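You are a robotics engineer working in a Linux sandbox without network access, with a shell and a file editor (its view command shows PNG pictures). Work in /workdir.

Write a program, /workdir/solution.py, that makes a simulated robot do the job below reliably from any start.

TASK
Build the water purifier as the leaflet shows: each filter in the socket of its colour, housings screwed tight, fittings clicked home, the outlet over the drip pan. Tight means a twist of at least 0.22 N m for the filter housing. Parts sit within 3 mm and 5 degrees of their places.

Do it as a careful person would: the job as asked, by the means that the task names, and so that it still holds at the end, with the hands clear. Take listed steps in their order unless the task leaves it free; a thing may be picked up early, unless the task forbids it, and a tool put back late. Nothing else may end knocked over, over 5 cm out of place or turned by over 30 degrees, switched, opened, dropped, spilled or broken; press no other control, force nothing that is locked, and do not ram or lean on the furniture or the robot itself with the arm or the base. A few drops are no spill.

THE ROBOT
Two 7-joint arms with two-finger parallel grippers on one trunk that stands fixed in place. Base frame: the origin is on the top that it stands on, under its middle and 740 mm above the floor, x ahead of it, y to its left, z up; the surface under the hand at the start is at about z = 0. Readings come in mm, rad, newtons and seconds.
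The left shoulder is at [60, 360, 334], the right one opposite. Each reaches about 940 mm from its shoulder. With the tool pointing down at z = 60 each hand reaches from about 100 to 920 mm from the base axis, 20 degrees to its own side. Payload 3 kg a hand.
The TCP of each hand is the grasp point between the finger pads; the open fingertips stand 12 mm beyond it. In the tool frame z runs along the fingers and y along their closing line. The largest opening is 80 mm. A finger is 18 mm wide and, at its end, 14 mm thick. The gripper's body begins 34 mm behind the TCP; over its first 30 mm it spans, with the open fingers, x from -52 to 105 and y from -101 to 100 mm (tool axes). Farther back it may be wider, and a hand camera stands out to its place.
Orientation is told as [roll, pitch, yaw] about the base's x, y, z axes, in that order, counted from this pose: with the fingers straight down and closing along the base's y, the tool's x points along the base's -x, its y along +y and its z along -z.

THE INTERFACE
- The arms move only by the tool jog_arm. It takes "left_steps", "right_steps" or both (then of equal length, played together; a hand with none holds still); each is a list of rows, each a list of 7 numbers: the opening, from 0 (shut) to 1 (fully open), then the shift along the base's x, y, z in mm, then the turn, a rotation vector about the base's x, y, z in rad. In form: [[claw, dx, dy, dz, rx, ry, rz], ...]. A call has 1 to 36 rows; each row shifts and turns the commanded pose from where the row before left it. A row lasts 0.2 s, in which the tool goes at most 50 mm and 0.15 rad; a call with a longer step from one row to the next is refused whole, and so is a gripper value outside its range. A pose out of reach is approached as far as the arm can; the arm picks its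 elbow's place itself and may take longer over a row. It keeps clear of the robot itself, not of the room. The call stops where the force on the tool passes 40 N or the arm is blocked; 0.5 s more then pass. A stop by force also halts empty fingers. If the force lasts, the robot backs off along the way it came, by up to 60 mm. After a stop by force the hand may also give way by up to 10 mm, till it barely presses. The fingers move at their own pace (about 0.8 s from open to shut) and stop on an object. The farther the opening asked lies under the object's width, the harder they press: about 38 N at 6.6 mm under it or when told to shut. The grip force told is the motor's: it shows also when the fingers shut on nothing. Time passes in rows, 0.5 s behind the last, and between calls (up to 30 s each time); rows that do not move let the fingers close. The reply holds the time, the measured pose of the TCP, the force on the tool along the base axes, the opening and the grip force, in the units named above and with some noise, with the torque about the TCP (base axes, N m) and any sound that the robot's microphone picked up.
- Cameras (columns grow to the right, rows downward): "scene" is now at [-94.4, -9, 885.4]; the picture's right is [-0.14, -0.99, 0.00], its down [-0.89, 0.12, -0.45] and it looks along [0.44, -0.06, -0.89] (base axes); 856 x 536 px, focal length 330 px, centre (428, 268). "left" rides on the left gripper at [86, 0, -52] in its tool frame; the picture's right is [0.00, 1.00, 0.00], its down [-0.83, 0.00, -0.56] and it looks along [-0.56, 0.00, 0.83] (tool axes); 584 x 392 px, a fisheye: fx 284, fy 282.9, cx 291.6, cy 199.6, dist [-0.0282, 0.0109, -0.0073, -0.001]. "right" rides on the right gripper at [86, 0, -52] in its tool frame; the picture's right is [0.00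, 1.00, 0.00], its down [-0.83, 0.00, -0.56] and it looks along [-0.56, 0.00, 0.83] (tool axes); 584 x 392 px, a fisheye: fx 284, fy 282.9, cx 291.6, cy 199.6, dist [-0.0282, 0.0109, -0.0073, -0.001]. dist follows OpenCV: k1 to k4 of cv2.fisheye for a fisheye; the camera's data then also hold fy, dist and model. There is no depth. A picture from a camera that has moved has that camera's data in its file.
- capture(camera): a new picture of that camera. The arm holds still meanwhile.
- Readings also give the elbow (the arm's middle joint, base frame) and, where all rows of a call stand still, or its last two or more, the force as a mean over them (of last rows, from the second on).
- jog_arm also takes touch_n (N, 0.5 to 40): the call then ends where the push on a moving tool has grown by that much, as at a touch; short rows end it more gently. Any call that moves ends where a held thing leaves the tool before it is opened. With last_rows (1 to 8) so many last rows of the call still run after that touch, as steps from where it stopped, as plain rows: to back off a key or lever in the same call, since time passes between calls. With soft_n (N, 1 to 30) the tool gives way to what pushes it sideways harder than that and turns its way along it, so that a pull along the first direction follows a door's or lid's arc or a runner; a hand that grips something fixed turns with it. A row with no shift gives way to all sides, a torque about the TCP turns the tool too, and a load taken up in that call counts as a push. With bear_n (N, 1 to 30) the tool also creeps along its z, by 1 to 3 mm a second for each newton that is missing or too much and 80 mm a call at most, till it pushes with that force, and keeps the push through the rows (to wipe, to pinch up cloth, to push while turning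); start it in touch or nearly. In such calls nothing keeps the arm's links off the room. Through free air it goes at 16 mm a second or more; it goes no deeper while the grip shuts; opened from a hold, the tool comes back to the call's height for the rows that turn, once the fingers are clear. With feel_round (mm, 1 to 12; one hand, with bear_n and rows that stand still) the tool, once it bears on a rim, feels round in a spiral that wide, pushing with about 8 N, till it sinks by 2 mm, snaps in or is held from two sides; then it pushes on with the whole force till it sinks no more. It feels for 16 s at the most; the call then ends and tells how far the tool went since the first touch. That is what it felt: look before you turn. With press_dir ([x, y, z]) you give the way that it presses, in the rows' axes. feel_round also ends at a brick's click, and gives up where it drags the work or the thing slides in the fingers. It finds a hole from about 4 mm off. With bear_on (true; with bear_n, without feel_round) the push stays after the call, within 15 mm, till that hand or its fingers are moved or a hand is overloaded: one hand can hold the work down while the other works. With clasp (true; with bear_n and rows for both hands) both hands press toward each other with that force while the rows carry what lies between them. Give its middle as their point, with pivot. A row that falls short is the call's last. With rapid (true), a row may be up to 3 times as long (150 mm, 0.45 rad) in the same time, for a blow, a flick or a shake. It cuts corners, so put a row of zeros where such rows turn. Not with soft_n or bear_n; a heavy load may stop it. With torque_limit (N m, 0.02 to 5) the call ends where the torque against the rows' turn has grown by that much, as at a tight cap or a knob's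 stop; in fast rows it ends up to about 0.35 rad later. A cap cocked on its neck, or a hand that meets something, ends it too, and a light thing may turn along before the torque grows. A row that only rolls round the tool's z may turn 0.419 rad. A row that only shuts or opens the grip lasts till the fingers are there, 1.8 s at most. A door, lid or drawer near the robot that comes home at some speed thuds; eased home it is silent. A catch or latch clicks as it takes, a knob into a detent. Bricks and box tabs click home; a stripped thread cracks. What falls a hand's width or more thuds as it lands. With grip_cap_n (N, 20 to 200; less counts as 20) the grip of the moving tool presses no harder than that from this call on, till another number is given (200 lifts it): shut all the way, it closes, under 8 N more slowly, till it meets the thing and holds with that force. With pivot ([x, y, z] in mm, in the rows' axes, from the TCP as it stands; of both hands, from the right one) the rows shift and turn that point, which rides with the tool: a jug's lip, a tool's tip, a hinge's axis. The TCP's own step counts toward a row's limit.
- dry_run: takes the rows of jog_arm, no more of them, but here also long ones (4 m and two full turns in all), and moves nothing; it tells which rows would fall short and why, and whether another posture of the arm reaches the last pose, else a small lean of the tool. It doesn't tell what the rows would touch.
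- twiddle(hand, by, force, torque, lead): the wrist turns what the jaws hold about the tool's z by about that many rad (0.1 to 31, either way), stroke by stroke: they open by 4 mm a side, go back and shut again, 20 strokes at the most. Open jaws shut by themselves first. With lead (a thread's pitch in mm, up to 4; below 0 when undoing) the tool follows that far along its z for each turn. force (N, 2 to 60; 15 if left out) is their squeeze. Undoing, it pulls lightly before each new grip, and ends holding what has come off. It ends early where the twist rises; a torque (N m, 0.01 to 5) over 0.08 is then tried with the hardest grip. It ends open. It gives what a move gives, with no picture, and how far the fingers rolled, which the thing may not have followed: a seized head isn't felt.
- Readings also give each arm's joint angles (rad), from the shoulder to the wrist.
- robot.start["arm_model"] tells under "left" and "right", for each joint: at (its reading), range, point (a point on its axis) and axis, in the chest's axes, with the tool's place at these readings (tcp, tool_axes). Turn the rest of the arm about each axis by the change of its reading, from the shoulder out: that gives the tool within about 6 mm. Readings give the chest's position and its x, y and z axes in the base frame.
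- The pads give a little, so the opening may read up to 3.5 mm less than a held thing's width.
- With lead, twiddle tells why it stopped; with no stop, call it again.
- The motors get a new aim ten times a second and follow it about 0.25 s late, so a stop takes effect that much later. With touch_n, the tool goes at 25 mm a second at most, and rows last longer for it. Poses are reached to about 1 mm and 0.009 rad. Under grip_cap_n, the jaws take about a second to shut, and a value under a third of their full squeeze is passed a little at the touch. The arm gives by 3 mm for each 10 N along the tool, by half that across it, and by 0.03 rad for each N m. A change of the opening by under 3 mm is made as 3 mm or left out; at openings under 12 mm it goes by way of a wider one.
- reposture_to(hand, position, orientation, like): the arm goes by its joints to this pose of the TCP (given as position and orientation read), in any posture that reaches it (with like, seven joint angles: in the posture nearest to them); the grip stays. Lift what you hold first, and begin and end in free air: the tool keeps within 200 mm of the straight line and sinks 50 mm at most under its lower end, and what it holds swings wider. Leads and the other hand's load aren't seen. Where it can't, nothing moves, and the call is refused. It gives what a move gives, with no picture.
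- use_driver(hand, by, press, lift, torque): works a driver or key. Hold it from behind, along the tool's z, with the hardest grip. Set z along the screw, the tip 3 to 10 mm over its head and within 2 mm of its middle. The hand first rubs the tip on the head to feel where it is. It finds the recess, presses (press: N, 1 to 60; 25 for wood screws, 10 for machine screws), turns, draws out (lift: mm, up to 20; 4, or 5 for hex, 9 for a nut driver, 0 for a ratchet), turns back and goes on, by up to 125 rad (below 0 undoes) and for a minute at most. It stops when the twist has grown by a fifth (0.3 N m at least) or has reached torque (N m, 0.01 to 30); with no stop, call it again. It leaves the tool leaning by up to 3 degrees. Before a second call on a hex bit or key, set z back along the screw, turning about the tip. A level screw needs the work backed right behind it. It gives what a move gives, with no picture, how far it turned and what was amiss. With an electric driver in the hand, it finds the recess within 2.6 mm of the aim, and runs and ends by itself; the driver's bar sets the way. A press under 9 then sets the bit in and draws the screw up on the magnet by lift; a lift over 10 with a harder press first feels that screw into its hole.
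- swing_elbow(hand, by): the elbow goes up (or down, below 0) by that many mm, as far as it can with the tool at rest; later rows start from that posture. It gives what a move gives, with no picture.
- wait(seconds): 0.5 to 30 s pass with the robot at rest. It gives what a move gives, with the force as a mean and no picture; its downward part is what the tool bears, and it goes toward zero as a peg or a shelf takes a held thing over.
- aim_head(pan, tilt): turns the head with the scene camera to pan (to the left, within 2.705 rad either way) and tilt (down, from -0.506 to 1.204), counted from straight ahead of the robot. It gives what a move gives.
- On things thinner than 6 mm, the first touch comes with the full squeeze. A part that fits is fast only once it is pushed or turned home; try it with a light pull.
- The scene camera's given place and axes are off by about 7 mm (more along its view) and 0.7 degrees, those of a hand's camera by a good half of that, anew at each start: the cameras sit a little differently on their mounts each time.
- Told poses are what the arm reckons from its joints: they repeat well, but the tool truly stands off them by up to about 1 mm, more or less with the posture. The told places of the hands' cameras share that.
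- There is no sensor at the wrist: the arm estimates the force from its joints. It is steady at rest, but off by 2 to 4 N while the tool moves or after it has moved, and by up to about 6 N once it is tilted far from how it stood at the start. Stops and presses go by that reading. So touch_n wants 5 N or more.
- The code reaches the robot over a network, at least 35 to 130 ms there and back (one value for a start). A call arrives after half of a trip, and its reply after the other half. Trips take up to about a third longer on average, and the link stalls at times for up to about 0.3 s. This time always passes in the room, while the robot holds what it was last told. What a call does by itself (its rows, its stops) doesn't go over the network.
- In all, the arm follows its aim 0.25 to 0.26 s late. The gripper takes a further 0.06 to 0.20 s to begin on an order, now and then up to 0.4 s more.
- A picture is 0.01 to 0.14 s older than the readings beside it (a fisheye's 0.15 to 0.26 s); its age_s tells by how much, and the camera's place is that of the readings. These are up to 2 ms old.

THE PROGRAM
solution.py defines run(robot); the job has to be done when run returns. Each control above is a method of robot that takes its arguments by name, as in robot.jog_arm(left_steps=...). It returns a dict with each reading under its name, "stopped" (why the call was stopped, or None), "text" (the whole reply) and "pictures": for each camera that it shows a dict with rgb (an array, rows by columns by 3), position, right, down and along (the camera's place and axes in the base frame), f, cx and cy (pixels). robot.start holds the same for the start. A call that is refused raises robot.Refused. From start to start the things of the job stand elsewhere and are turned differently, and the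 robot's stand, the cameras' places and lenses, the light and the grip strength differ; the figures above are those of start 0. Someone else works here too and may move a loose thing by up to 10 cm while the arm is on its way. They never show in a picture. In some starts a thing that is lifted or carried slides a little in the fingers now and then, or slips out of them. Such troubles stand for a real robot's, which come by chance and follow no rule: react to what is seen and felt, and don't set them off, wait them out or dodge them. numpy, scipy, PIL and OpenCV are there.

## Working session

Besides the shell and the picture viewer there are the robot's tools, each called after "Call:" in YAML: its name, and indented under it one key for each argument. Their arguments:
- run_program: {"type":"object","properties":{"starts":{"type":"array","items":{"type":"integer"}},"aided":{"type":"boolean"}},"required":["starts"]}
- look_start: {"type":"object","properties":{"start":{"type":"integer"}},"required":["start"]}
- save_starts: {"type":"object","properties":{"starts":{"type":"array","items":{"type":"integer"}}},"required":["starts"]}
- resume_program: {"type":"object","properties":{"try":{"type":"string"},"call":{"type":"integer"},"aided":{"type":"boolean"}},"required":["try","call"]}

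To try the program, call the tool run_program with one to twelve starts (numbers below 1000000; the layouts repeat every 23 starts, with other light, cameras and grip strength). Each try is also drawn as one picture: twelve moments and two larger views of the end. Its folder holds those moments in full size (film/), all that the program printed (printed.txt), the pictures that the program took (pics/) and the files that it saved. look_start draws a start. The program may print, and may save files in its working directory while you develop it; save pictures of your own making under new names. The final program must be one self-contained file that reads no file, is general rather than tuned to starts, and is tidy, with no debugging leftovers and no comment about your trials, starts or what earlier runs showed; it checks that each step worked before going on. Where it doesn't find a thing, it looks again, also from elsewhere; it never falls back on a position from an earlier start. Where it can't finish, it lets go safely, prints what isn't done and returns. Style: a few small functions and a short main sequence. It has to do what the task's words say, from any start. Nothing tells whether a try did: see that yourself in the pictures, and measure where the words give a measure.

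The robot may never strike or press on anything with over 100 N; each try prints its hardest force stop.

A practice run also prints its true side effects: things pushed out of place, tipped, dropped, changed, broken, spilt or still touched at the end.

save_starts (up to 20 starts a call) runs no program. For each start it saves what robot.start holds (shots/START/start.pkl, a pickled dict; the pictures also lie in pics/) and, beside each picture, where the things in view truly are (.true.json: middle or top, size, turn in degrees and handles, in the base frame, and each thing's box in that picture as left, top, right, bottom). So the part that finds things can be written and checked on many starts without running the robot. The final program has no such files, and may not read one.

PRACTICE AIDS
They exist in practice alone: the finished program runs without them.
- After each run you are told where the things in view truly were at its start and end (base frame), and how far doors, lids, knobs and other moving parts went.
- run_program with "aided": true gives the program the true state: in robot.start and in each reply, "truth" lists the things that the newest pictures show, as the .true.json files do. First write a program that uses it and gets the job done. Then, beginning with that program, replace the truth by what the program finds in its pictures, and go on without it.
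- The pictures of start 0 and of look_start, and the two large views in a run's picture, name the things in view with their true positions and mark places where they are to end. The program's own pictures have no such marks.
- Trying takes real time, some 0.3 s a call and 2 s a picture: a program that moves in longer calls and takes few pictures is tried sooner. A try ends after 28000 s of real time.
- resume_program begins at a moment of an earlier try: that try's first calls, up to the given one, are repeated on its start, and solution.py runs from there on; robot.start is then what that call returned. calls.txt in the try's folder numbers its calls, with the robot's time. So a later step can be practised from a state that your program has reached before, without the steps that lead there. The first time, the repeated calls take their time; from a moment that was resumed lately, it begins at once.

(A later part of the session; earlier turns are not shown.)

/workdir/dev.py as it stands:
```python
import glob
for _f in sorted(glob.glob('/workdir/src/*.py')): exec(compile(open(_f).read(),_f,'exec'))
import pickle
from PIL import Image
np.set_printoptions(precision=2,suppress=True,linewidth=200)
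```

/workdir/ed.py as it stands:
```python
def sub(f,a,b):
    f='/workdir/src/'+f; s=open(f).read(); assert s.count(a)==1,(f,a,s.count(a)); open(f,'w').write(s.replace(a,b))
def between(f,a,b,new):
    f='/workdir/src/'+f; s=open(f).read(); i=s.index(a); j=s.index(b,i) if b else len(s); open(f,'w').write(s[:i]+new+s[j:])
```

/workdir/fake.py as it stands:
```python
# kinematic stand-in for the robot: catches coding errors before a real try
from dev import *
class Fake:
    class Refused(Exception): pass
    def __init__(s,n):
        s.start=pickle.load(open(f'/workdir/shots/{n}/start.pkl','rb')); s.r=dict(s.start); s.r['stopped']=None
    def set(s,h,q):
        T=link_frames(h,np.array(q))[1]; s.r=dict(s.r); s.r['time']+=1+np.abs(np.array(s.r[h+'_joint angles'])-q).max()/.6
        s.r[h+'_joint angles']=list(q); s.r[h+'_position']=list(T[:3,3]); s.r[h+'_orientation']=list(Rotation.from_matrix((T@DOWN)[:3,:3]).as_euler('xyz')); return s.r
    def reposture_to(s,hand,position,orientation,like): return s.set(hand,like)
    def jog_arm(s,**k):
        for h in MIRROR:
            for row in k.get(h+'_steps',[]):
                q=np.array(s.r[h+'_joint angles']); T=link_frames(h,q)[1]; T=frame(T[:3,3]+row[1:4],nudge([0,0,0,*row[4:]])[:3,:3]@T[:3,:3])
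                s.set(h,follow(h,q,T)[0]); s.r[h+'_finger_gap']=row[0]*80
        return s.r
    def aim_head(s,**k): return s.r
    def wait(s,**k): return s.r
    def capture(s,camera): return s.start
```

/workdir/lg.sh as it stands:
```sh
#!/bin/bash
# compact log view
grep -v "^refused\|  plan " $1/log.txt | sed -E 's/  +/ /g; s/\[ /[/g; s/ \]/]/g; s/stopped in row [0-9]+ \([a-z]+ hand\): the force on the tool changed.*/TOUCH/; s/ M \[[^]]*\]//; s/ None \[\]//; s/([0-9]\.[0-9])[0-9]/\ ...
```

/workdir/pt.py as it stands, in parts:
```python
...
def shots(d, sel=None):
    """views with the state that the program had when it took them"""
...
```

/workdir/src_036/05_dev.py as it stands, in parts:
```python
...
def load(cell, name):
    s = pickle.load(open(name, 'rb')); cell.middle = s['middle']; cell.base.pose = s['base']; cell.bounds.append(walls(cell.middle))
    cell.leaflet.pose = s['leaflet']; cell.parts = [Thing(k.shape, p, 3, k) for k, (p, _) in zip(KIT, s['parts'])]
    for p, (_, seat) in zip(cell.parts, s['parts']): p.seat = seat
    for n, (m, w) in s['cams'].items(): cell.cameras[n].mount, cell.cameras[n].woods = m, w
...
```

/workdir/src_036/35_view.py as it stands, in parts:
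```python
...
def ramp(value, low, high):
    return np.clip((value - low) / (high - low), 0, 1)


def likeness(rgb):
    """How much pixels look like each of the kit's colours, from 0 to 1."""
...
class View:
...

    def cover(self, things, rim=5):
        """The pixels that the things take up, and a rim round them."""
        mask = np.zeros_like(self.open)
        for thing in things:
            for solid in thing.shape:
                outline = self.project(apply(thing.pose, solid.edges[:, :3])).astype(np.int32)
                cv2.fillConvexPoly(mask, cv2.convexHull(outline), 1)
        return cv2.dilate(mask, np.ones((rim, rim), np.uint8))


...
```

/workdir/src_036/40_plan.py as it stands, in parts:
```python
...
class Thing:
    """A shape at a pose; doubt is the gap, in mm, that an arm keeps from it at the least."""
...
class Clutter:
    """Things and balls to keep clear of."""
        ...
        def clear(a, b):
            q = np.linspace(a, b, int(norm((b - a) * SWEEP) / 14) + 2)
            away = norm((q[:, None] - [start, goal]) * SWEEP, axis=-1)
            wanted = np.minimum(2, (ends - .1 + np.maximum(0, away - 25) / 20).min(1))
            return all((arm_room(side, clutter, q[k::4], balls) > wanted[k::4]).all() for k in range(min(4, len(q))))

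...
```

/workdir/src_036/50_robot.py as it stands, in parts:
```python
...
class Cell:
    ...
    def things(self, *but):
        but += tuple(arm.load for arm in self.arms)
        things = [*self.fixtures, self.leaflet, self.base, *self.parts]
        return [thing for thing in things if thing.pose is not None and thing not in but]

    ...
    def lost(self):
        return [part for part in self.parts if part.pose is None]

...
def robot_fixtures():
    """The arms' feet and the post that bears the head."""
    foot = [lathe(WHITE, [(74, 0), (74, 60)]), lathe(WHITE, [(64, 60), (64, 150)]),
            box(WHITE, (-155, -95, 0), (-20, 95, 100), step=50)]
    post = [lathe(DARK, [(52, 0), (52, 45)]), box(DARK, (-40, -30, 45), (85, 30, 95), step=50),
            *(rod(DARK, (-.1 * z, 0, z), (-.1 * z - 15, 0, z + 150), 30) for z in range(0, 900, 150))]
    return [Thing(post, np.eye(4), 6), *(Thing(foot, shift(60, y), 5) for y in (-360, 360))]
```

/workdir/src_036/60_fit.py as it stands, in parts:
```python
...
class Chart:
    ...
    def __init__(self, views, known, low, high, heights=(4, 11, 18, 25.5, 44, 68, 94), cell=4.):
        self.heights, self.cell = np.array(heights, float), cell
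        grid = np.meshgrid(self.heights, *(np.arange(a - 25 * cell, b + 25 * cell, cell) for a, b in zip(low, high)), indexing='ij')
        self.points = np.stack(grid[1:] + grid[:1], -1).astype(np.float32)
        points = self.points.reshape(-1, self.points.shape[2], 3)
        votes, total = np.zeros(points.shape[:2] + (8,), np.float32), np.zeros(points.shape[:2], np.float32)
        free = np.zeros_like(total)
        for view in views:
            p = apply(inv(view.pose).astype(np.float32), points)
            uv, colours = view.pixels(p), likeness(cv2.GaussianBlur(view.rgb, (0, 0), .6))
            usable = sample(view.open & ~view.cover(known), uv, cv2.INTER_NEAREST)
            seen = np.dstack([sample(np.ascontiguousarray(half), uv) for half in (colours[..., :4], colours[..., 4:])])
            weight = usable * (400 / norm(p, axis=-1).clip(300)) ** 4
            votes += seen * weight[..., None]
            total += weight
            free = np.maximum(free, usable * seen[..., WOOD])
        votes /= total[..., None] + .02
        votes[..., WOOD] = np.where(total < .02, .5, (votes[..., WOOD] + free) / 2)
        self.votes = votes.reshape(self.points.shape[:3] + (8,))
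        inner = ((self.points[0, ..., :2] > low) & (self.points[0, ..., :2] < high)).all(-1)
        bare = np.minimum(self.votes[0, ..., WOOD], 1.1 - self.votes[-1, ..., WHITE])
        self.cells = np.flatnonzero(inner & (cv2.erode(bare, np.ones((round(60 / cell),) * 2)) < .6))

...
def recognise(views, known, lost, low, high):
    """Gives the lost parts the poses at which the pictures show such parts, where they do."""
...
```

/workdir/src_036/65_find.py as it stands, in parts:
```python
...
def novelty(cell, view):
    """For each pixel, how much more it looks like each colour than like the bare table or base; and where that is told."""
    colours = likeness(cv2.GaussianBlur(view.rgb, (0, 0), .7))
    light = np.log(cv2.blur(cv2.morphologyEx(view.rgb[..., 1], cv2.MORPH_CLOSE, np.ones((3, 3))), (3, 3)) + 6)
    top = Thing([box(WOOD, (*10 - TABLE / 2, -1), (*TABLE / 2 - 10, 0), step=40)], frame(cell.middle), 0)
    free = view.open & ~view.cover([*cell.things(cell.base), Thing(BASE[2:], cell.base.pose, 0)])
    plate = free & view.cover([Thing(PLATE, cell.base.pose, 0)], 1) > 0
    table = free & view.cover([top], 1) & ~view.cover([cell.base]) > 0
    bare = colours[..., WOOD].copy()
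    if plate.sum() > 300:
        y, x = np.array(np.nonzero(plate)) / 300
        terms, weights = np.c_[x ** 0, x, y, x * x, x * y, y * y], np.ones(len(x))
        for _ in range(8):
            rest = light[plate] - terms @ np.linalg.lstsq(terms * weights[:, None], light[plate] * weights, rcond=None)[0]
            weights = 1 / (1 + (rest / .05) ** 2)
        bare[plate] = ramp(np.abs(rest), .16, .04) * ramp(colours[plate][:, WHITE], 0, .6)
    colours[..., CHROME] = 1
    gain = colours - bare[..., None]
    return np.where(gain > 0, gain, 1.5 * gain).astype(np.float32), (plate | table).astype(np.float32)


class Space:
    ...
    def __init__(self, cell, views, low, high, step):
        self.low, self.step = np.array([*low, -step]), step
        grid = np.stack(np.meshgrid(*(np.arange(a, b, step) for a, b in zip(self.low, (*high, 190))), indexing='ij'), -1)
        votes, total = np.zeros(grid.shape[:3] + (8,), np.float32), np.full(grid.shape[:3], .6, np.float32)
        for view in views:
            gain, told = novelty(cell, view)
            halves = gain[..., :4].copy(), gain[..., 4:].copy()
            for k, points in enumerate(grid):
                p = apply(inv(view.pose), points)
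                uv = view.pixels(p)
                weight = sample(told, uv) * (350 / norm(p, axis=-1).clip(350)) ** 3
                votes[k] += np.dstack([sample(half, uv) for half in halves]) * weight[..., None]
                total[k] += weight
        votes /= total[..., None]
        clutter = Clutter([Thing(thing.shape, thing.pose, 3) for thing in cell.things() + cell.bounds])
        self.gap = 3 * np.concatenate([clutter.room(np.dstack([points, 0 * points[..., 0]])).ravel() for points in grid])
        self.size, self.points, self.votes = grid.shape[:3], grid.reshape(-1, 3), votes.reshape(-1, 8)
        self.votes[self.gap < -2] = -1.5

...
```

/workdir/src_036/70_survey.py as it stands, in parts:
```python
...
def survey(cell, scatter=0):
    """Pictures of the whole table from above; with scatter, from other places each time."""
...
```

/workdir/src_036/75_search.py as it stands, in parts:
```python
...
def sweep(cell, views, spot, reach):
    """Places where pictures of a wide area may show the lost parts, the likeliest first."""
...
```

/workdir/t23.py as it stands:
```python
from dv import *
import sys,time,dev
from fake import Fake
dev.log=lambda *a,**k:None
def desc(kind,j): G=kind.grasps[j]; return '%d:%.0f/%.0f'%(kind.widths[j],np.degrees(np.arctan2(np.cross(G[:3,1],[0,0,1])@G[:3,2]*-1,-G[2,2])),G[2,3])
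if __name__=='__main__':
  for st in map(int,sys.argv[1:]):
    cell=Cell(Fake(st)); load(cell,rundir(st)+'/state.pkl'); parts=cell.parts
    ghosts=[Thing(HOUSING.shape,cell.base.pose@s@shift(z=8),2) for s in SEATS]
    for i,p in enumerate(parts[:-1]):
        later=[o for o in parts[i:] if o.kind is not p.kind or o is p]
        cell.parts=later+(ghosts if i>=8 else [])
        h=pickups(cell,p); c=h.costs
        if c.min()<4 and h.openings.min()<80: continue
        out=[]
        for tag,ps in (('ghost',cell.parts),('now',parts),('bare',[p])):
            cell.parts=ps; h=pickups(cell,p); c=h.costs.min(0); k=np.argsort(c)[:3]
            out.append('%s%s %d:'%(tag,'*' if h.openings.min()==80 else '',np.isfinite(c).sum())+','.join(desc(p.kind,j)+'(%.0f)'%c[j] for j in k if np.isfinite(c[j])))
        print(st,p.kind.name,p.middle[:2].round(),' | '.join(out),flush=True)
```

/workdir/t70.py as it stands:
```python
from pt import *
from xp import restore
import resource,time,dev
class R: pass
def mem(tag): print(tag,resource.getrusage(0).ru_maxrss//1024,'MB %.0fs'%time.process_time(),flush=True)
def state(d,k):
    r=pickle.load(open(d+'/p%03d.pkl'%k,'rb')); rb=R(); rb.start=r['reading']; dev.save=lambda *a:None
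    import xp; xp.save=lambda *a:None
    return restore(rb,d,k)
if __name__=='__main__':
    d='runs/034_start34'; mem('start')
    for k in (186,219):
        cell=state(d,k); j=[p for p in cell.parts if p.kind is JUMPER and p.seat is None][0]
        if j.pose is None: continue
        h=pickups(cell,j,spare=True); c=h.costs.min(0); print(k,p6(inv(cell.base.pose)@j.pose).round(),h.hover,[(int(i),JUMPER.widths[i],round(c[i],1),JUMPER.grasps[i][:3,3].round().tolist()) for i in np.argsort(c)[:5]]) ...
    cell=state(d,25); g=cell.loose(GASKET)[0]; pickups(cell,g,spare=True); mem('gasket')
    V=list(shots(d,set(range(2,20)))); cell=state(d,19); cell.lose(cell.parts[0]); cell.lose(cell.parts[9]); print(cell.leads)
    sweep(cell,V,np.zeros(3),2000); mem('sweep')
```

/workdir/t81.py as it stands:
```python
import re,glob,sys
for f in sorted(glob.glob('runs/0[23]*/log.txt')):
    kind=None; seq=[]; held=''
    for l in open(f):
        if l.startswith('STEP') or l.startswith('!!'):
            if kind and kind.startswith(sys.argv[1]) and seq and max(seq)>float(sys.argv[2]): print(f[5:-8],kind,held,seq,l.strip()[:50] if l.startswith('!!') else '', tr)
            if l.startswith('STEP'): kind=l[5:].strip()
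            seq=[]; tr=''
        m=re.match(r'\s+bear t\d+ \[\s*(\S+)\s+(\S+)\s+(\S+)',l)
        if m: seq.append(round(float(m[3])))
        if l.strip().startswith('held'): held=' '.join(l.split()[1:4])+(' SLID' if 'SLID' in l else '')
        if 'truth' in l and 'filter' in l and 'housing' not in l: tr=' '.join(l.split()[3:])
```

```bash
cd /workdir; sed -E 's/ +/ /g' runs/036_start76/log.txt | awk '/STEP drip grid/,/STEP outlet/' | cut -c1-400; echo ------; sed -E 's/ +/ /g' runs/036_start83/log.txt | grep -B8 -A8 "passed its limit" | cut -c1-400; for k in filter jumper gauge knob "drip pan" "drip grid" outlet; do echo "== $k"; python3 t81.py "$k" 8 | cut -c1-150 | tail -12; done
```

```text
STEP drip grid t1538
 plan drip grid direct 2.2 best 2.2
 take drip grid left t1538 grasp 2 w 62 lean 15 hover 90 open 77
refused 1 [ 0.34 -0.27 0.2 2.15 0.07 1.03 0.48] [ 0. -0.9 0. 2.1 0. 1.3 0. ]
 sight drip grid [0.9] [0.28 0.02 0.13] err [-0.2 -0.5 0.2]
 gap 60.8 33.4 [ 0.59 0.36 0.08 -0.03 -0.1 0.11]
 lifted 60.8 32.4
 held 0.86 0.00 0.86 [-0.01 0.29 0.58] [-0.48 -0.81 0.34] fit err [-0.3 0. 0.1] pick err [-0.6 -0.2 0.5]
 whole 0.75 n25 z167 [2.02 0.02] true [1. 0.1] -0.2
 close 0.38 [ 1.26 -0.05 0.02]
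 touch t1568 [-0.19 0.21 -2.86 0.18 0.11 -0.06] F [-1. 1.9 -0.4] M [-0.26 -0.1 0.11] gap 60.8 stopped in row 8 (left hand): the force on the tool changed by as much as was asked; the commanded pose now lies on the row's line, as far along as the tool got []
 * jog_arm t1570 stopped in row 5 (left hand): the force on the tool passed its limit at 62 N (the readings are from after the stop); the commanded pose is now the mea []
 bear t1570 [ 0.24 0.81 -2.86 0.18 0.05 -0.05] F [-1.9 0.6 0.2] M [-0.18 -0.09 0.03] gap 60.8 stopped in row 5 (left hand): the force on the tool passed its limit at 62 N (the readings are from after the stop); the commanded pose is now the measured one ['stops so far: 1, the hardest at 62 N']
 base 0.82 [0.03 0.69 0.13] true [1. 0.1] -0.2
 sits 0.80 [1.46 0.89 0.51 0.66 0.41 0.01]
 truth drip pan [0.79 1.64 5.03] yaw 90.0 tilt 0 [40.0, 58.0]
 truth drip grid [ 1.79 0.63 10.03] yaw 90.0 tilt 0 [44.0, 64.0]
STEP outlet t1574
------
 slip t239 [-0.09 0.09 0.15 0.01 -0.1 0.22] F [-0.8 -2.5 5.9] M [0.03 0.22 0.15] gap 4.8 None []
 base 0.81 [ 0.31 -0.36 0.02] true [-0. -0.3] 0.0
 sits 0.54 [-3.81 3.42 1.52 -0.4 0.15 0. ]
 hangs 0.79 [ 0.39 0.37 12.92 -8.67 -8.44 135.28]
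 refind base 0.94 [-0.07 -0.42 -0.24 -0.02 0.01 -0. ]
 true [ 0.4 -0.3] 0.0
 sits 0.52 [-0.26 1.92 4.68 -0.46 1.26 -0. ]
 hangs 0.83 [ 0.94 0.67 13.31 18.74 1.11 -135.11]
 * jog_arm t269 stopped in row 8 (left hand): the force on the tool passed its limit at 66 N (the readings are from after the stop); the commanded pose is now the mea []
 base 0.86 [-0.31 1.22 -0.47] true [ 0.4 -0.3] 0.0
refused 1 [ 0.32 -0.27 0.15 2.12 -0.11 0.99 -0.01] [ 0. -0.9 0. 2.1 0. 1.3 0. ]
 refind base 0.94 [ 0.17 0.03 -0.11 -0.02 0. 0.04]
 true [ 0.4 -0.2] -0.0
 sits 0.67 [ 0.8 1.25 -0.39 1.23 -0.85 -0. ]
 hangs 0.61 [ 1.28 1.16 2.31 0.63 -9.5 45.13]
 truth gasket [0.14 0.97 4.43] yaw 62.0 tilt 0 [40.0, 48.0]
STEP sediment filter t293
== filter
== jumper
023_start5 jumper 3 t1713 support 0.55 [-1.43 [12] !! the jumper does not click t1780 
023_start5 jumper 3 t1833 support 0.62 [-2.05 [10] !! the jumper does not click t1878 
025_start34 jumper 1 t1256 0.54 [ 0.13 [10, 10, 10] !! the right hand did not get to its place t1327 
029_start43 jumper 1 t1199 0.37 [-0.4 -1.32 [13, 13, 13, 12, 13, 12, 12, 12] !! the jumper slipped out of the fingers t1265 
034_start34 jumper 1 t1601 0.51 0.40 0.52 [12, 11, 11, 11, 11, 11, 10, 11, 12, 12, 10, 10, 11, 11, 10] !! the jumper does not go into its seat t1768 
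034_start34 jumper 2 t2061 0.43 0.28 0.51 SLID [10, 13, 9, 12, 3]  
035_start29 jumper 2 t1122 0.58 0.45 0.57 [9, 8, 9, 9, 9, 9, 8, 8, 8, 8, 6, 5, 5, 5, 5] !! the jumper does not click t1289 
035_start34 jumper 2 t1342 0.53 0.32 0.44 [13, 9] !! the jumper slipped out of the fingers t1417 
035_start54 jumper 2 t1946 0.53 0.48 0.60 [10, 9, 10, 9, 9, 9, 9, 9, 9, 9, 8, 7, 8, 8, 7] !! the jumper does not go into its seat t2103 
036_start81 jumper 3 t1372 0.59 0.61 0.73 [10, 11, 10, 11, 2]  
036_start83 jumper 1 t1022 0.50 0.16 0.45 [6, 11, 4]  
036_start83 jumper 2 t1090 0.52 0.46 0.58 [11, 10, 10, 10, 10, 9, 8, 8, 6] !! the jumper does not click t1192 
== gauge
023_start0 gauge t1335 support 0.09 [ [13]  
035_start47 gauge t1375 0.60 0.59 0.71 [11, 11, 9, 10, 9, 10, 10, 10, 9, 2]  
== knob
023_start0 knob t1371 support 0.86 [-1.56 [9]  
036_start83 knob t1438 0.80 0.00 0.80 [6, 9, 1]  
== drip pan
== drip grid
023_start2 drip grid t1157 support 0.86 [-0.61 [11]  
023_start5 drip grid t2094 support 0.84 [ [11]  
034_start43 drip grid t2046 0.87 0.00 0.87 [12, 11, -3]  
035_start47 drip grid t1600 0.89 0.00 0.89 [9, 9, 10, 10, -3]  
== outlet
025_start39 outlet t1523 0.42 [ 3.83 [11, 11, 11, 11, 11, 11] !! the left hand did not get to its place t1591 
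025_start5 outlet t1591 0.43 [ 7.83 [11] !! the right hand did not get to its place t1653 
035_start34 outlet t2820 0.34 0.37 0.49 [13, 13, 13, 14, 13, 14, 13, 13, 13, 2] !! the outlet does not click t2937 
036_start79 outlet t1671 0.42 0.43 0.55 [10, 10, 10, 10, 10, 10, 10, 10, 10, 10, 10, 10, 10, 10, 9] !! the outlet does not go into its seat t1802 
```

```bash
cd /workdir; cat pt.py xp.py; grep -l "recognise" t*.py; ls runs/*/survey.pkl | wc -l; ls -d runs/0[23]* | tr '\n' ' '
```

```text
from dv import *
def at(d, times):
    """views nearest before the given times"""
    s=pickle.load(open(d+'/state.pkl','rb')); cams={n:Camera() for n in('left','right','scene')}
    for n,(m,w) in s['cams'].items(): cams[n].mount,cams[n].woods=m,w
    F=sorted(glob.glob(d+'/p[0-9]*.pkl'))
    idx=d+'/times.json'
    if not os.path.exists(idx): json.dump([pickle.load(open(f,'rb'))['reading']['time'] for f in F],open(idx,'w'))
    T=np.array(json.load(open(idx))); V=[]
    for t in times:
        k=np.flatnonzero(T<=t+.6)[-1]; r=pickle.load(open(F[k],'rb'))
        v=View(r['reply']['pictures'][r['name']],cams[r['name']],r['balls']); v.r=r; v.name=r['name']; v.truth=r['reply'].get('truth'); v.k=k+1; v.t=T[k]
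        if v.name!='scene': v.tool=frame(r['reading'][v.name+'_position'],Rotation.from_euler('xyz',r['reading'][v.name+'_orientation']).as_matrix())@DOWN
        V.append(v)
    return V,s
def show(V,cols=3,crop=None,scale=1):
    ims=[]
    for v in V:
        im=u8(v.rgb,1.2)
        if crop: im=im[crop[1]:crop[3],crop[0]:crop[2]]
        im=cv2.resize(im,None,fx=scale,fy=scale,interpolation=cv2.INTER_CUBIC if scale>1 else cv2.INTER_AREA).copy()
        cv2.putText(im,'%d t%.0f'%(v.k,v.t),(4,14),0,.5,(255,255,0),1); ims.append(im)
    tile(ims,cols)

def shots(d, sel=None):
    """views with the state that the program had when it took them"""
    for k,f in enumerate(sorted(glob.glob(d+'/p[0-9]*.pkl')),1):
        if sel is not None and not callable(sel) and k not in sel: continue
        r=pickle.load(open(f,'rb'))
        if callable(sel) and not sel(r): continue
        cam=Camera(); cam.mount,cam.woods=r['cams'][r['name']]
        v=View(r['reply']['pictures'][r['name']],cam,r['balls']); v.r=r; v.name=r['name']; v.truth=r['reply'].get('truth'); v.k=k; v.t=r['reading']['time']; v.tag=' '.join(r['tag'])
        if v.name!='scene': v.tool=frame(r['reading'][v.name+'_position'],Rotation.from_euler('xyz',r['reading'][v.name+'_orientation']).as_matrix())@DOWN
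        v.parts=[Thing(kd.shape,p,3,kd) for kd,(p,_) in zip(KIT,r['parts'])]
        for p,(_,seat) in zip(v.parts,r['parts']): p.seat=seat
        v.base=Thing(BASE,r['base'],1.5); v.load=None
        if v.name in r['loads']: i,v.held,v.hold=r['loads'][v.name]; v.load=v.parts[i]; v.load.pose=v.tool@v.held
        yield v
import dev
from dev import *
rng=np.random.default_rng()
def resume(robot,run='025'):
    S=os.getcwd().split('start')[-1]
    cell=Cell(robot); load(cell,f'/workdir/runs/{run}_start{S}/survey.pkl')
    for arm in cell.arms:
        x,y,z=arm.tool[:3,3]; arm.jog(shift(min(0,560-x),0,max(0,450-z))@arm.tool,step=40)
    for arm in cell.arms: arm.travel(PARKED)
    return cell
def over(cell,tools,opening,things,hover=45):
    rated=[rate(a.side,a.clutter(things),tools,hand_balls(opening),hover) for a in cell.arms]
    s=np.argmin([c.min()+.5*(a is not cell.active) for a,(c,_) in zip(cell.arms,rated)]); arm,(c,q)=cell.arms[s],rated[s]; k=c.argmin()
    if np.isinf(c[k]): raise Trouble('no way')
    arm.grip(opening); hover_over(arm,tools[k],q[k],hover); return arm,tools[k],k
def state(cell,part,tag):
    v=[cell.look(cell.active.side)]; ok=sits(cell,part,v); log('  STATE',tag,ok,'tilt %.0f'%np.degrees(np.arccos(part.pose[2,2].clip(-1,1)))); truth_at(cell,part.seat,20); return ok
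def ring_in_tool(arm):
    t=min((t for t in TRUTH if t['name']=='gasket'),key=lambda t:norm(t['centre']-arm.tool[:3,3]))
    return apply(inv(arm.tool),np.array([t['centre']],float))[0].round(1),t['tilt']
def restore(robot,d,k):
    cell=Cell(robot); load(cell,d+'/survey.pkl'); r=pickle.load(open(d+'/p%03d.pkl'%k,'rb'))
    cell.base.pose=r['base']
    for p,(pose,seat) in zip(cell.parts,r['parts']): p.pose,p.seat=pose,seat
    for n,(m,w) in r['cams'].items(): cell.cameras[n].mount,cell.cameras[n].woods=m,w
    cell.active=[a for a in cell.arms if a.side==r['name']][0]; save(cell,'survey.pkl')
    return cell
def drop_test(cell,kind,steps,n):
    step=[s for s in steps if s.kind is kind][0]
    parts=[p for p in cell.loose(kind) if p.pose is not None]; part=parts[rng.integers(len(parts))]
    start=pickups(cell,part); hold=np.unravel_index(start.costs.argmin(),start.costs.shape)
    if np.isinf(start.costs.min()): raise Trouble('no')
    arm=take(cell,part,hold,start); R0=(arm.tool@arm.held)[:3,:3]
    for _ in range(300):
        p=apply(cell.base.pose,np.array([[rng.uniform(-200,200),rng.uniform(-105,70),0.]]))[0]
        R=rot(2,rng.uniform(-3.1,3.1))@Rotation.from_rotvec(-rotvec(R0@rot(2,-np.arctan2(R0[1,0],R0[0,0])))*0+rng.normal(0,.25,3)).as_matrix()@R0
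        T=frame(p,R)@frame(-kind.middle); low=apply(T,kind.balls[:,:3])[:,2].min()
        T=shift(z=rng.uniform(*((110,190) if cell.parts[8].seat is None else (90,190)))-low)@T; tool=T@inv(arm.held); v=rot(2,rng.uniform(0,6.3))[:,0]*rng.uniform(3,25)
        with unknown_space(cell,[box(WOOD,(-230,-130,0),(230,130,70),cell.base.pose,step=500)]):
            c,q=rate(arm.side,arm.clutter(),np.array([tool,frame(3*v)@tool]),arm.in_hand(),hover=0)
            if c.max()<5: cell.use(arm,q[0]); break
    else: raise Trouble('no spot')
    arm.load=None; part.pose=None; spot=T[:3,3]*(1,1,0)
    arm.opening=min(80,kind.widths[hold[1]]+PLAY); arm.play([np.r_[v,0,0,0]]*3); arm.grip(80)
    log('DROP',n,kind.name,p6(T).round(),v.round())
    TAG[:]=['drop',str(n),str(cell.parts.index(part))]
    with unknown_space(cell,[box(WOOD,(-330,-230,0),(330,230,130),cell.base.pose,step=500)]):
        look_at(cell,spot+(0,0,30),4); T=[t for t in TRUTH if kind.name.split()[-1] in t["name"] and not any(p.pose is not None and norm(p.middle-t["centre"])<8 for p in cell.parts)]
        if T and norm(np.subtract(T[-1]["centre"],spot)[:2])>150: look_at(cell,np.array(T[-1]["centre"],float),3)
    TAG[:]=[]
    log([(t['name'],t['centre'],t['tilt']) for t in TRUTH if kind.name.split()[-1] in t['name'] and norm(np.subtract(t['centre'],spot)[:2])<300])
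    return part
def drop(cell,kind,n,onbase=.7):
    parts=[p for p in cell.loose(kind) if p.pose is not None]; part=parts[rng.integers(len(parts))]
    start=pickups(cell,part); hold=np.unravel_index(start.costs.argmin(),start.costs.shape)
    if np.isinf(start.costs.min()): raise Trouble('no')
    arm=take(cell,part,hold,start); R0=(arm.tool@arm.held)[:3,:3]; wide=rng.random()>onbase
    if kind in (HOUSING,JUMPER,OUTLET) and rng.random()<.5: R0=np.eye(3)
    for k in range(400):
        if k==200: R0=(arm.tool@arm.held)[:3,:3]
        p=apply(cell.base.pose,np.array([[rng.uniform(-200,200)*(1+.7*wide),rng.uniform(-105,105)*(1+.6*wide),0.]]))[0]
        R=rot(2,rng.uniform(-3.1,3.1))@Rotation.from_rotvec(rng.normal(0,.2,3)).as_matrix()@R0
        T=frame(p,R)@frame(-kind.middle); low=apply(T,kind.balls[:,:3])[:,2].min()
        T=shift(z=rng.uniform(90,170)-low)@T; tool=T@inv(arm.held); v=rot(2,rng.uniform(0,6.3))[:,0]*rng.uniform(3,20)
        c,q=rate(arm.side,arm.clutter(),np.array([tool,frame(3*v)@tool]),arm.in_hand(),hover=0)
        if c.max()<5: cell.use(arm,q[0]); break
    else: raise Trouble('no spot')
    arm.load=None; part.pose=None
    arm.opening=min(80,kind.widths[hold[1]]+PLAY); arm.play([np.r_[v,0,0,0]]*3)
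    log('DROP',n,kind.name,p6(T).round(),v.round(),'t%.0f'%cell.reading['time'])
    raise Trouble('dropped')
def drop_and_tidy(cell,kind,n):
    try: drop(cell,kind,n)
    except Trouble as e: trouble=e; log('!!',e)
    for _ in range(4):
        try:
            recover(cell,trouble); tidy_up(cell)
            if cell.lost(): log('RESULT lost',[p.kind.name for p in cell.lost()]); return False
            log('RESULT ok t%.0f'%cell.reading['time']); return True
        except Trouble as e: trouble=e; log('!!',e,'t%.0f'%cell.reading['time'])
    log('RESULT failed'); return False
t10.py
t11.py
t12.py
t13.py
t17.py
t71.py
43
runs/020_start2 runs/021_start2 runs/022_start2 runs/023_start0 runs/023_start2 runs/023_start5 runs/024_start0 runs/024_start2 runs/024_start5 runs/025_start27 runs/025_start29 runs/025_start34 runs/025_start39 runs/025_start43 runs/025_start5 runs/026_start27 runs/026_start29 runs/026_start34 runs/026_start39 runs/026_start43 runs/026_start5 runs/027_start27 runs/027_start29 runs/027_start34 runs/027_start43 runs/028_start27 runs/028_start29 runs/028_start34 runs/028_start43 runs/029_start27 runs/029_start29 runs/029_start32 runs/029_start34 runs/029_start43 runs/029_start45 runs/030_start27 runs/030_start29 runs/030_start34 runs/030_start43 runs/031_start27 runs/031_start29 runs/031_start34 runs/031_start43 runs/032_start27 runs/033_start27 runs/034_start29 runs/034_start34 runs/034_start43 runs/034_start45 runs/034_start47 runs/034_start49 runs/035_start29 runs/035_start34 runs/035_start45 runs/035_start47 runs/035_start54 runs/035_start59 runs/036_start69 runs/036_start71 runs/036_start76 runs/036_start79 runs/036_start81 runs/036_start83 
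```

```bash
cd /workdir; cat dev.py; for f in $(grep -l "recognise" t*.py | tail -2); do echo "#### $f"; cat $f; done; grep -l "guesses(" t*.py
```

```text
import glob
for _f in sorted(glob.glob('/workdir/src/*.py')): exec(compile(open(_f).read(),_f,'exec'))
import pickle
from PIL import Image
np.set_printoptions(precision=2,suppress=True,linewidth=200)
#### t17.py
from dv import *
import sys,time
for st in map(int,sys.argv[1:]):
    d=rundir(st); V,s=loadrun(d); m=s['middle']; T=shot_truth(st)
    known=robot_fixtures()+[Thing(BASE,s['base'],2),Thing(LEAFLET,s['leaflet'],6)]
    parts=[Thing(k.shape,None,4,k) for k in KIT]; OFFERS.clear(); t0=time.time()
    recognise(V,known,parts,m[:2]-TABLE/2+20,m[:2]+TABLE/2-20); P=[p for p in parts if p.pose is not None]
    err=[min(norm(p.middle-t['centre']) for p in P) for t in T if 'base' not in t['name'] and 'outlet' not in t['name']]
    taken=[o for o in OFFERS if o[3]]; w=min(taken,key=lambda o:o[2]); w2=min(taken,key=lambda o:o[1])
    false=[o for o in OFFERS if not o[3] and not any(norm(o[0].middle-p.middle)<30 and p.kind is o[0].kind for p in P)]
    f=max(false,key=lambda o:o[2],default=None)
    flip=[min([t[1]+t[2] for t in taken if t[0].kind is HOUSING and norm(t[0].middle-o[0].middle)<30]+[9])-o[1]-o[2] for o in OFFERS if not o[3] and o[0].kind is HOUSING]
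    print(st,'%.0fs'%(time.time()-t0),len(P),'err %.1f'%max(err),'| weakest',w[0].kind.name,'%.2f'%w[2],'| low score',w2[0].kind.name,'%.2f'%w2[1],'| false',f and (f[0].kind.name,round(float(f[1]),2),round(float(f[2]),2)),'| flip %.2f'%min(flip+[9]),flush=True)
    if len(P)==20: s['parts']=[(p.pose,None) for p in parts]; pickle.dump(s,open(d+'/state.pkl','wb'))
#### t71.py
from t70 import *
d='runs/034_start34'; mem('start')
V=list(shots(d,set(range(2,20)))); mem('views'); cell=state(d,25); cell.lose(cell.parts[1]); cell.lose(cell.parts[9]); print(cell.leads)
sweep(cell,V,np.zeros(3),2000); mem('sweep')
cell=state(d,25)
for p in cell.parts: p.pose=None
recognise(V, cell.things(), cell.parts, cell.middle[:2] - TABLE / 2 + 20, cell.middle[:2] + TABLE / 2 - 20); mem('recognise')
t53.py
t54.py
t73.py
t78.py
```

```bash
cd /workdir; cat > t82.py <<'E'
from t70 import *
import sys
for d in sys.argv[1:]:
    s=pickle.load(open(d+'/survey.pkl','rb'))
    V=[]
    for v in shots(d,set(range(2,24))):
        if v.r['parts'][4][0] is not None or v.r['parts'][8][0] is not None: break
        v.camera.mount=s['cams'][v.name][0]; V.append(v)
    T=[]
    for v in V:
        for t in v.truth or []:
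            if 'base' not in t['name'] and 'leaflet' not in t['name'] and not any(norm(np.subtract(t['centre'],u['centre']))<10 for u in T): T.append(t)
    m=s['middle']; known=robot_fixtures()+[Thing(BASE,s['base'],2),Thing(LEAFLET,s['leaflet'],6)]
    parts=[Thing(k.shape,None,4,k) for k in KIT]; OFFERS.clear(); t0=time.time()
    recognise(V,known,parts,m[:2]-TABLE/2+20,m[:2]+TABLE/2-20); P=[p for p in parts if p.pose is not None]
    err=[min(norm(p.middle-t['centre']) for t in T) for p in P if p.kind is not OUTLET] if T else [0]
    taken=[o for o in OFFERS if o[3]]; w=min(taken,key=lambda o:o[2]); w2=min((o for o in taken if o[0].kind is not GASKET),key=lambda o:o[1])
    false=[o for o in OFFERS if not o[3] and not any(norm(o[0].middle-p.middle)<30 and p.kind is o[0].kind for p in P)]
    f=max(false,key=lambda o:o[2],default=None)
    print(d[5:],len(V),'%.0fs'%(time.time()-t0),len(P),'err %.1f'%max(err),'| weakest',w[0].kind.name,'%.2f'%w[2],'| low',w2[0].kind.name,'%.2f'%w2[1],'| false',f and (f[0].kind.name,round(float(f[1]),2),round(float(f[2]),2)),'| gaskets',[round(float(o[1]),2) for o in taken if o[0].kind is GASKET],flush=True)
E
R="runs/036_start69 runs/036_start71 runs/036_start76 runs/036_start79 runs/036_start81 runs/036_start83"; R2="runs/035_start29 runs/035_start34 runs/035_start45 runs/035_start47 runs/035_start54 runs/035_start59"; python3 t82.py $R > tmp/a.txt 2>&1 & python3 t82.py $R2 > tmp/b.txt 2>&1; wait; cat tmp/a.txt tmp/b.txt
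```

```text
036_start69 18 22s 19 err 205.5 | weakest housing 0.72 | low membrane filter 0.28 | false ('mineral filter', 0.31, 0.46) | gaskets [0.83, 0.78, 0.68]
036_start71 18 20s 20 err 172.7 | weakest housing 0.72 | low mineral filter 0.30 | false ('carbon filter', 0.3, 0.4) | gaskets [0.84, 0.71, 0.69, 0.65]
036_start76 18 20s 20 err 122.6 | weakest sediment filter 0.78 | low mineral filter 0.31 | false ('jumper', 0.2, 0.39) | gaskets [0.83, 0.76, 0.69, 0.64]
036_start79 18 20s 20 err 136.5 | weakest housing 0.72 | low mineral filter 0.35 | false ('mineral filter', 0.33, 0.51) | gaskets [0.78, 0.8, 0.75, 0.69]
036_start81 18 19s 20 err 144.1 | weakest sediment filter 0.75 | low mineral filter 0.35 | false ('sediment filter', 0.43, 0.55) | gaskets [0.77, 0.85, 0.68, 0.63]
036_start83 18 19s 20 err 115.9 | weakest gauge 0.79 | low mineral filter 0.36 | false ('sediment filter', 0.59, 0.59) | gaskets [0.8, 0.79, 0.72, 0.61]
035_start29 18 19s 20 err 199.1 | weakest gauge 0.78 | low mineral filter 0.34 | false ('carbon filter', 0.37, 0.43) | gaskets [0.8, 0.8, 0.77, 0.71]
035_start34 18 20s 20 err 152.5 | weakest housing 0.78 | low mineral filter 0.32 | false ('sediment filter', 0.37, 0.45) | gaskets [0.7, 0.73, 0.65, 0.57]
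035_start45 18 20s 20 err 145.2 | weakest housing 0.73 | low mineral filter 0.35 | false ('mineral filter', 0.37, 0.46) | gaskets [0.88, 0.68, 0.8, 0.55]
035_start47 18 20s 20 err 150.1 | weakest mineral filter 0.80 | low membrane filter 0.35 | false ('housing', 0.41, 0.36) | gaskets [0.86, 0.82, 0.79, 0.65]
035_start54 18 22s 20 err 149.6 | weakest housing 0.69 | low mineral filter 0.33 | false ('membrane filter', 0.45, 0.51) | gaskets [0.78, 0.73, 0.72, 0.52]
035_start59 18 20s 20 err 106.6 | weakest gauge 0.79 | low membrane filter 0.36 | false ('sediment filter', 0.49, 0.59) | gaskets [0.87, 0.82, 0.78, 0.87]
```

```bash
cd /workdir; python3 - <<'E'
from ed import *
sub('35_view.py','''    def cover(self, things, rim=5):''','''    def colours(self):
        """How much each pixel looks like each colour; a thin line that blurs into the wood still counts as dark."""
        rgb = cv2.GaussianBlur(self.rgb, (0, 0), .65)
        colours, green = likeness(rgb), rgb[..., 1] + 6
        line = colours[..., WOOD] * ramp(green / cv2.morphologyEx(green, cv2.MORPH_CLOSE, np.ones((7, 7))), .85, .65)
        colours[..., WOOD] -= line
        colours[..., DARK] = np.maximum(colours[..., DARK], line)
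        return colours

    def cover(self, things, rim=5):''')
sub('60_fit.py','likeness(cv2.GaussianBlur(view.rgb, (0, 0), .6))','view.colours()')
sub('65_find.py','likeness(cv2.GaussianBlur(view.rgb, (0, 0), .7))','view.colours()')
E
R="runs/036_start69 runs/036_start71 runs/036_start76 runs/036_start79 runs/036_start81 runs/036_start83"; R2="runs/035_start29 runs/035_start34 runs/035_start45 runs/035_start47 runs/035_start54 runs/035_start59"; python3 t82.py $R > tmp/a.txt 2>&1 & python3 t82.py $R2 > tmp/b.txt 2>&1; wait; cat tmp/a.txt tmp/b.txt; cat t54.py t78.py
```

```text
036_start69 18 32s 20 err 205.5 | weakest housing 0.72 | low membrane filter 0.27 | false ('mineral filter', 0.31, 0.46) | gaskets [0.83, 0.79, 0.69, 0.55]
036_start71 18 33s 20 err 172.7 | weakest housing 0.72 | low mineral filter 0.29 | false ('mineral filter', 0.28, 0.39) | gaskets [0.84, 0.73, 0.68, 0.64]
036_start76 18 26s 20 err 122.6 | weakest sediment filter 0.78 | low mineral filter 0.31 | false ('jumper', 0.25, 0.38) | gaskets [0.82, 0.75, 0.73, 0.69]
036_start79 18 41s 20 err 136.5 | weakest housing 0.72 | low membrane filter 0.34 | false ('mineral filter', 0.33, 0.51) | gaskets [0.78, 0.8, 0.75, 0.69]
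036_start81 18 33s 20 err 144.1 | weakest sediment filter 0.75 | low mineral filter 0.35 | false ('sediment filter', 0.43, 0.55) | gaskets [0.76, 0.84, 0.7, 0.64]
036_start83 18 30s 20 err 115.9 | weakest gauge 0.79 | low mineral filter 0.36 | false ('sediment filter', 0.59, 0.59) | gaskets [0.8, 0.79, 0.74, 0.65]
035_start29 18 27s 20 err 199.1 | weakest gauge 0.78 | low mineral filter 0.33 | false ('carbon filter', 0.43, 0.37) | gaskets [0.8, 0.8, 0.77, 0.72]
035_start34 18 29s 20 err 152.5 | weakest housing 0.78 | low mineral filter 0.32 | false ('sediment filter', 0.31, 0.56) | gaskets [0.73, 0.71, 0.73, 0.63]
035_start45 18 27s 20 err 145.2 | weakest housing 0.73 | low mineral filter 0.35 | false ('mineral filter', 0.37, 0.46) | gaskets [0.88, 0.73, 0.67, 0.8]
035_start47 18 36s 20 err 150.1 | weakest mineral filter 0.80 | low membrane filter 0.34 | false ('housing', 0.41, 0.36) | gaskets [0.86, 0.81, 0.81, 0.68]
035_start54 18 35s 20 err 149.6 | weakest housing 0.69 | low mineral filter 0.33 | false ('mineral filter', 0.28, 0.61) | gaskets [0.78, 0.73, 0.75, 0.56]
035_start59 18 33s 20 err 106.6 | weakest gauge 0.79 | low membrane filter 0.36 | false ('sediment filter', 0.49, 0.59) | gaskets [0.86, 0.82, 0.79, 0.87]
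from cases import *
import sys,time
C=pickle.load(open('tmp/cases.pkl','rb'))
for n in map(int,sys.argv[1:]):
    d,t,i,ks=C[n]; V=list(shots(d,ks)); cell=FakeCell(d,V[-1]); c=centre_of(V); t0=time.time()
    for p in cell.lost():
        if p is not cell.parts[i]: p.pose=shift(3000)
    recheck(cell,V)
    for p in cell.lost():
        if p is not cell.parts[i]: print('stale',p.kind.name); p.pose=shift(3000)
    G=guesses(cell,V,c[:2]-170,c[:2]+170,3.5,20); adopt(cell,G[0][1])
    pickle.dump((d,ks,i,[(p.pose,p.seat) for p in cell.parts]),open(f'tmp/found{n}.pkl','wb'))
from t70 import *
d='runs/035_start45'
groups={}
for v in shots(d,lambda r:2440<r['reading']['time']<2560 and r['tag'][:1]==['close']): groups.setdefault(v.tag,[]).append(v)
for tag,V in groups.items():
    cell=state(d,V[-1].k); place=np.array([271,134,0.]); cell.lost()[0].last=cell.base.pose@PAN_SEAT@shift(1,-1,50)
    f=guesses(cell,V,place[:2]-120,place[:2]+120,3,20); print(tag,[(round(m,2),p6(inv(cell.base.pose@PAN_SEAT)@g.pose).round().tolist()) for m,g in f[:3]],flush=True)
```

```bash
cd /workdir; cat t53.py | head -30; ./lg.sh runs/036_start69 260 | tail -32
```

```text
from cases import *
import sys,time
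C=pickle.load(open('tmp/cases.pkl','rb'))
for n in map(int,sys.argv[1:]):
    d,t,i,ks=C[n]; V=list(shots(d,ks)); cell=FakeCell(d,V[-1]); c=centre_of(V); t0=time.time()
    for p in cell.lost():
        if p is not cell.parts[i]: p.pose=shift(3000)
    G=guesses(cell,V,c[:2]-170,c[:2]+170,3.5,20); adopt(cell,G[0][1]); t1=time.time()
    part=cell.parts[i]; kind=part.kind; start=pickups(cell,part,spare=True); t2=time.time()
    res=np.array([releases(kind, inv(grasp), width)[1].min() if np.isfinite(start.costs[:, k]).any() else 0 for k, (width, grasp) in enumerate(zip(kind.widths, kind.grasps))])
    costs=start.costs+12*res; h=np.unravel_index(costs.argmin(),costs.shape); t3=time.time()
    print(n,'pick %.1f all %.1f res %.0f'%(start.costs.min(),costs.min(),np.degrees(res[h[1]])),h,kind.widths[h[1]],end=' ')
    if np.isfinite(costs.min()):
        arm=cell.arms[h[0]]; arm.load,arm.held,arm.hold=part,inv(kind.grasps[h[1]]),h; cell.reading[arm.side+'_finger_gap']=kind.widths[h[1]]
        g,q=choose_spot(arm); print(p6(g).round(),end=' ')
    print('times %.0f %.0f %.0f %.0f'%(t1-t0,t2-t1,t3-t2,time.time()-t3),flush=True)
 posture [0.3 -0.0 0.1 2.2 0.7 1.4 0.2] [0.1 0.0 0.7 2.4 1.2 0.5 1.1] [0.5 0.0 0.3 2.4 1.2 0.5 1.1]
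 posture [0.5 0.0 0.3 2.4 1.2 0.5 1.1] [0.1 0.0 0.7 2.4 1.2 0.5 1.1] [0.5 0.0 0.3 2.4 1.2 0.5 1.1]
 posture [0.5 0.0 0.3 2.4 1.2 0.5 1.1] [0.1 0.0 0.7 2.4 1.2 0.5 1.1] [0.5 0.0 0.3 2.4 1.2 0.5 1.1]
 posture [0.5 0.0 0.3 2.4 1.2 0.5 1.1] [0.1 0.0 0.7 2.4 1.2 0.5 1.1] [0.5 0.0 0.3 2.4 1.2 0.5 1.1]
base [334.9 -150.1 -0. -0. -0.0 -90.0] [array([0.4, -0.3, 1.4, -0.3 , -0.1, 0.3]), array([2.5, 3.5, 3.1, 0.0, -0.1, -0.2])] [1. 1. 1. 1. 1. 1. 1. 1. 1. 1. 1. 1. 0.9 0.7]
leaflet [0.8 0.3 0.8 0.2 0.8 0.8]
sockets [[0.899999833106995, 0.0, 0.0, 0.0], [0.0, 1.0, 0.0, 0.0], [0.0, 0.0, 1.0, 0.0], [0.0, 0.0, 0.1000000178813934, 0.900000095367432]]
 refind base 0.9 [0.0 0.1 0.1 -0.0 0. -0.0]
 true [-0. 0.2] 0.1
 sweep 330 [('gasket', [442.0, -136.0, 37.0], np.float64(0.5)), ('gasket', [56.0, 30.0, 26.0], np.float64(0.3)), ('gasket', [475.0, 84.0, 4.0], np.float64(0.3)), ('gasket', [476.0, 84.0, 4.0], np.float64(0.3))] t172
 place [442. -136. 37.] t172
 guesses [('gasket', 0.4, 0.5), ('gasket', 0.1, 0.6), ('gasket', 0.2, 0.4), ('gasket', 0.1, 0.4)]
 place [56. 30. 26.] t203
 guesses [('gasket', 0.2, 0.2), ('gasket', 0.2, 0.2), ('gasket', 0.2, 0.2), ('gasket', 0.2, 0.2)]
 sweep 2000 [('gasket', [654.0, 90.0, 153.0], np.float64(0.5)), ('gasket', [668.0, 90.0, 130.0], np.float64(0.4)), ('gasket', [171.0, 424.0, 186.0], np.float64(0.4)), ('gasket', [767.0, 92.0, 17.0], np.float64(0.4))] t278
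 place [654. 90. 153.] t278
 guesses [('gasket', 0.4, 0.3), ('gasket', 0.4, 0.3), ('gasket', 0.4, 0.2), ('gasket', 0.3, 0.2)]
 place [171. 424. 186.] t317
 place [767. 92. 17.] t366
```

```bash
cd /workdir; python3 - <<'E'
from ed import *
sub('65_find.py','''        clutter = Clutter([Thing(thing.shape, thing.pose, 3) for thing in cell.things() + cell.bounds])
''','''        bearers = cell.things(cell.leaflet, *cell.fixtures) + cell.bounds[:1]
        clutter = Clutter([Thing(thing.shape, thing.pose, 3) for thing in bearers])
''')
E
cat > t83.py <<'E'
from t70 import *
d='runs/036_start69'
V=list(shots(d,lambda r:100<r['reading']['time']<279 and r['tag'][:1]!=['close'] and r['parts'][4][0] is not None)); print([(v.k,round(v.t)) for v in V])
cell=state(d,V[-1].k); print(len(cell.lost()))
for _ in range(2): t0=time.time(); sweep(cell,V,np.zeros(3),2000); print(time.time()-t0)
E
python3 t83.py; cat runs/036_start69/printed.txt | tail -3; ls tmp/route*.pkl; cat t66.py
```

```text
[(20, 120), (21, 130), (22, 133), (23, 143), (24, 150), (25, 161), (26, 169), (27, 172), (35, 245), (36, 248), (37, 252), (38, 256), (39, 259), (40, 263), (41, 268), (42, 271), (43, 274), (44, 278)]
1
  sweep 2000 [('gasket', [143.0, -586.0, 4.0], np.float64(1.09)), ('gasket', [143.0, -586.0, 4.0], np.float64(1.08)), ('gasket', [99.0, 429.0, 24.0], np.float64(0.44)), ('gasket', [68.0, 452.0, 25.0], np.float64(0.43))] t278
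18.02806806564331
  sweep 2000 [('gasket', [143.0, -586.0, 4.0], np.float64(1.1)), ('gasket', [143.0, -586.0, 4.0], np.float64(1.09)), ('gasket', [766.0, 90.0, 18.0], np.float64(0.4)), ('gasket', [67.0, 440.0, 24.0], np.float64(0.37))] t278
17.83588433265686
Stopped because no free way for the left arm. Not done: gasket 1, gasket 2, gasket 3, gasket 4, sediment filter, carbon filter, membrane filter, mineral filter, housing 1, housing 2, housing 3, housing 4, jumper 1, jumper 2, jumper 3, gauge, knob, drip pan, drip grid, outlet.
tmp/route10_1.pkl
tmp/route10_2.pkl
tmp/route10_3.pkl
tmp/route17_1.pkl
from dev import *
import time,glob,sys
for f in sorted(glob.glob('tmp/route*.pkl')):
    side,clutter,start,goal,in_hand=pickle.load(open(f,'rb')); res=[]
    for k in range(int(sys.argv[1])):
        t=time.time()
        try: n=len(route(side,clutter,start,goal,in_hand))
        except Trouble: n=0
        res.append((n,round(time.time()-t,1)))
    print(f,res,flush=True)
```

```bash
cd /workdir; tail -5 runs/036_start69/calls.txt | cut -c1-260; ls runs/036_start69/p*.pkl | tail -2; ./lg.sh runs/036_start79 200 | grep -B6 -A4 "no free way"; cat t21.py | head -60
```

```text
218 365.8 s capture
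219 372.5 s jog_arm
220 374.2 s jog_arm
221 375.9 s reposture_to
222 377.6 s reposture_to
runs/036_start69/p052.pkl
runs/036_start69/p053.pkl
 sits 0.7 [-0.8 -1.6 1.7 -0.4 0.6 -0.]
 truth membrane filter [0.0 0.0 39.9] yaw -175.0 tilt 1 [40.0, 137.0]
 truth gasket [0.0 0.0 -4.0] yaw 169.0 tilt 0 [40.0, 48.0]
 truth filter housing [0.0 0.0 49.9] yaw 175.0 tilt 0 [48.0, 149.0]
STEP housing 4 t799
 take housing right t799 grasp 12 w 57 lean 20 hover 90 open 72
!! no free way for the right arm t816
 refind base 0.8 [0.0 -0.6 0.0 -0.0 -0. -0.0]
 true [0.9 -0.5] -0.5
 place [387. -360. 0.] t840
STEP housing 4 t870
 take housing right t870 grasp 12 w 57 lean 20 hover 90 open 72
!! no free way for the right arm t888
 refind base 0.8 [0.2 -0.0 0.0 -0.0 -0.0 -0.0]
 true [0.9 -0.2] -0.5
 place [386. -360. 0.] t912
STEP housing 4 t946
# offline rehearsal with a kinematic stand-in: vision and contact stubbed out
from t23 import *
import fake
class F2(Fake):
    def __init__(s,n): super().__init__(n); s.r['text']=''; s.cell=None; s.calls=0
    def jog_arm(s,**k):
        r=super().jog_arm(**k); s.calls+=1
        for a in s.cell.arms:
            if s.r[a.side+'_finger_gap']==0: s.r[a.side+'_finger_gap']=s.width
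        s.r['text']='heard: snap'; s.r['stopped']=None; return s.r
    def twiddle(s,**k): return dict(s.r,text='fingers rolled: 15.5',stopped='twist')
out=[]
def take2(cell,part,hold,start):
    cell.robot.width=part.kind.widths[hold[1]]
    out.append(' %s:%s%s%s%s(%.0f)'%(part.kind.name.split()[-1][:3],'RL'[hold[0]],desc(part.kind,hold[1]) if start.costs[hold]>3 or start.hover<90 else '','*'*int(start.openings.min()==80),'_'*(start.hover<90),start.costs[hold])); return _take(cell,part,hold,start)
_take=dev.take; dev.take=take2
dev.sight_part=lambda *a:np.eye(4); dev.check_neighbours=dev.watch_load=dev.confirm=dev.say=dev.note=dev.save=dev.search=dev.say=lambda *a:None
dev.truth_at=lambda *a:None; dev.sight_seat=lambda arm,view,goal:goal; dev.seems_moved=lambda *a:False; dev.refind_base=dev.refind=lambda *a:None; Cell.look=lambda *a:None
dev.log=lambda *a,**k: out.append(' ['+str(a[1])+']') if a[0] in('!!','  walled in') else None
for st in map(int,sys.argv[1:]):
    r=F2(st); cell=r.cell=Cell(r); load(cell,rundir(st)+'/state.pkl'); t0=time.time(); out.clear()
    for a in cell.arms: cell.reading=r.set(a.side,PARKED)
    o=cell.parts[-1]
    if o.pose[2,2]<.5:
        rest=OUTLET.rests[1 if o.pose[2,1]>0 else 2]; R=o.pose[:3,:3]@rest[:3,:3].T; o.pose=frame(o.pose[:3,3]*(1,1,0),rot(2,np.arctan2(R[1,0],R[0,0])))@rest
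    try:
        for step in leaflet_steps(SEATS): carry_out(cell,step)
    except Trouble as e: out.append(' FAILED '+step.name)
    print(st,'%.0fs'%(time.time()-t0),''.join(out),flush=True)
```

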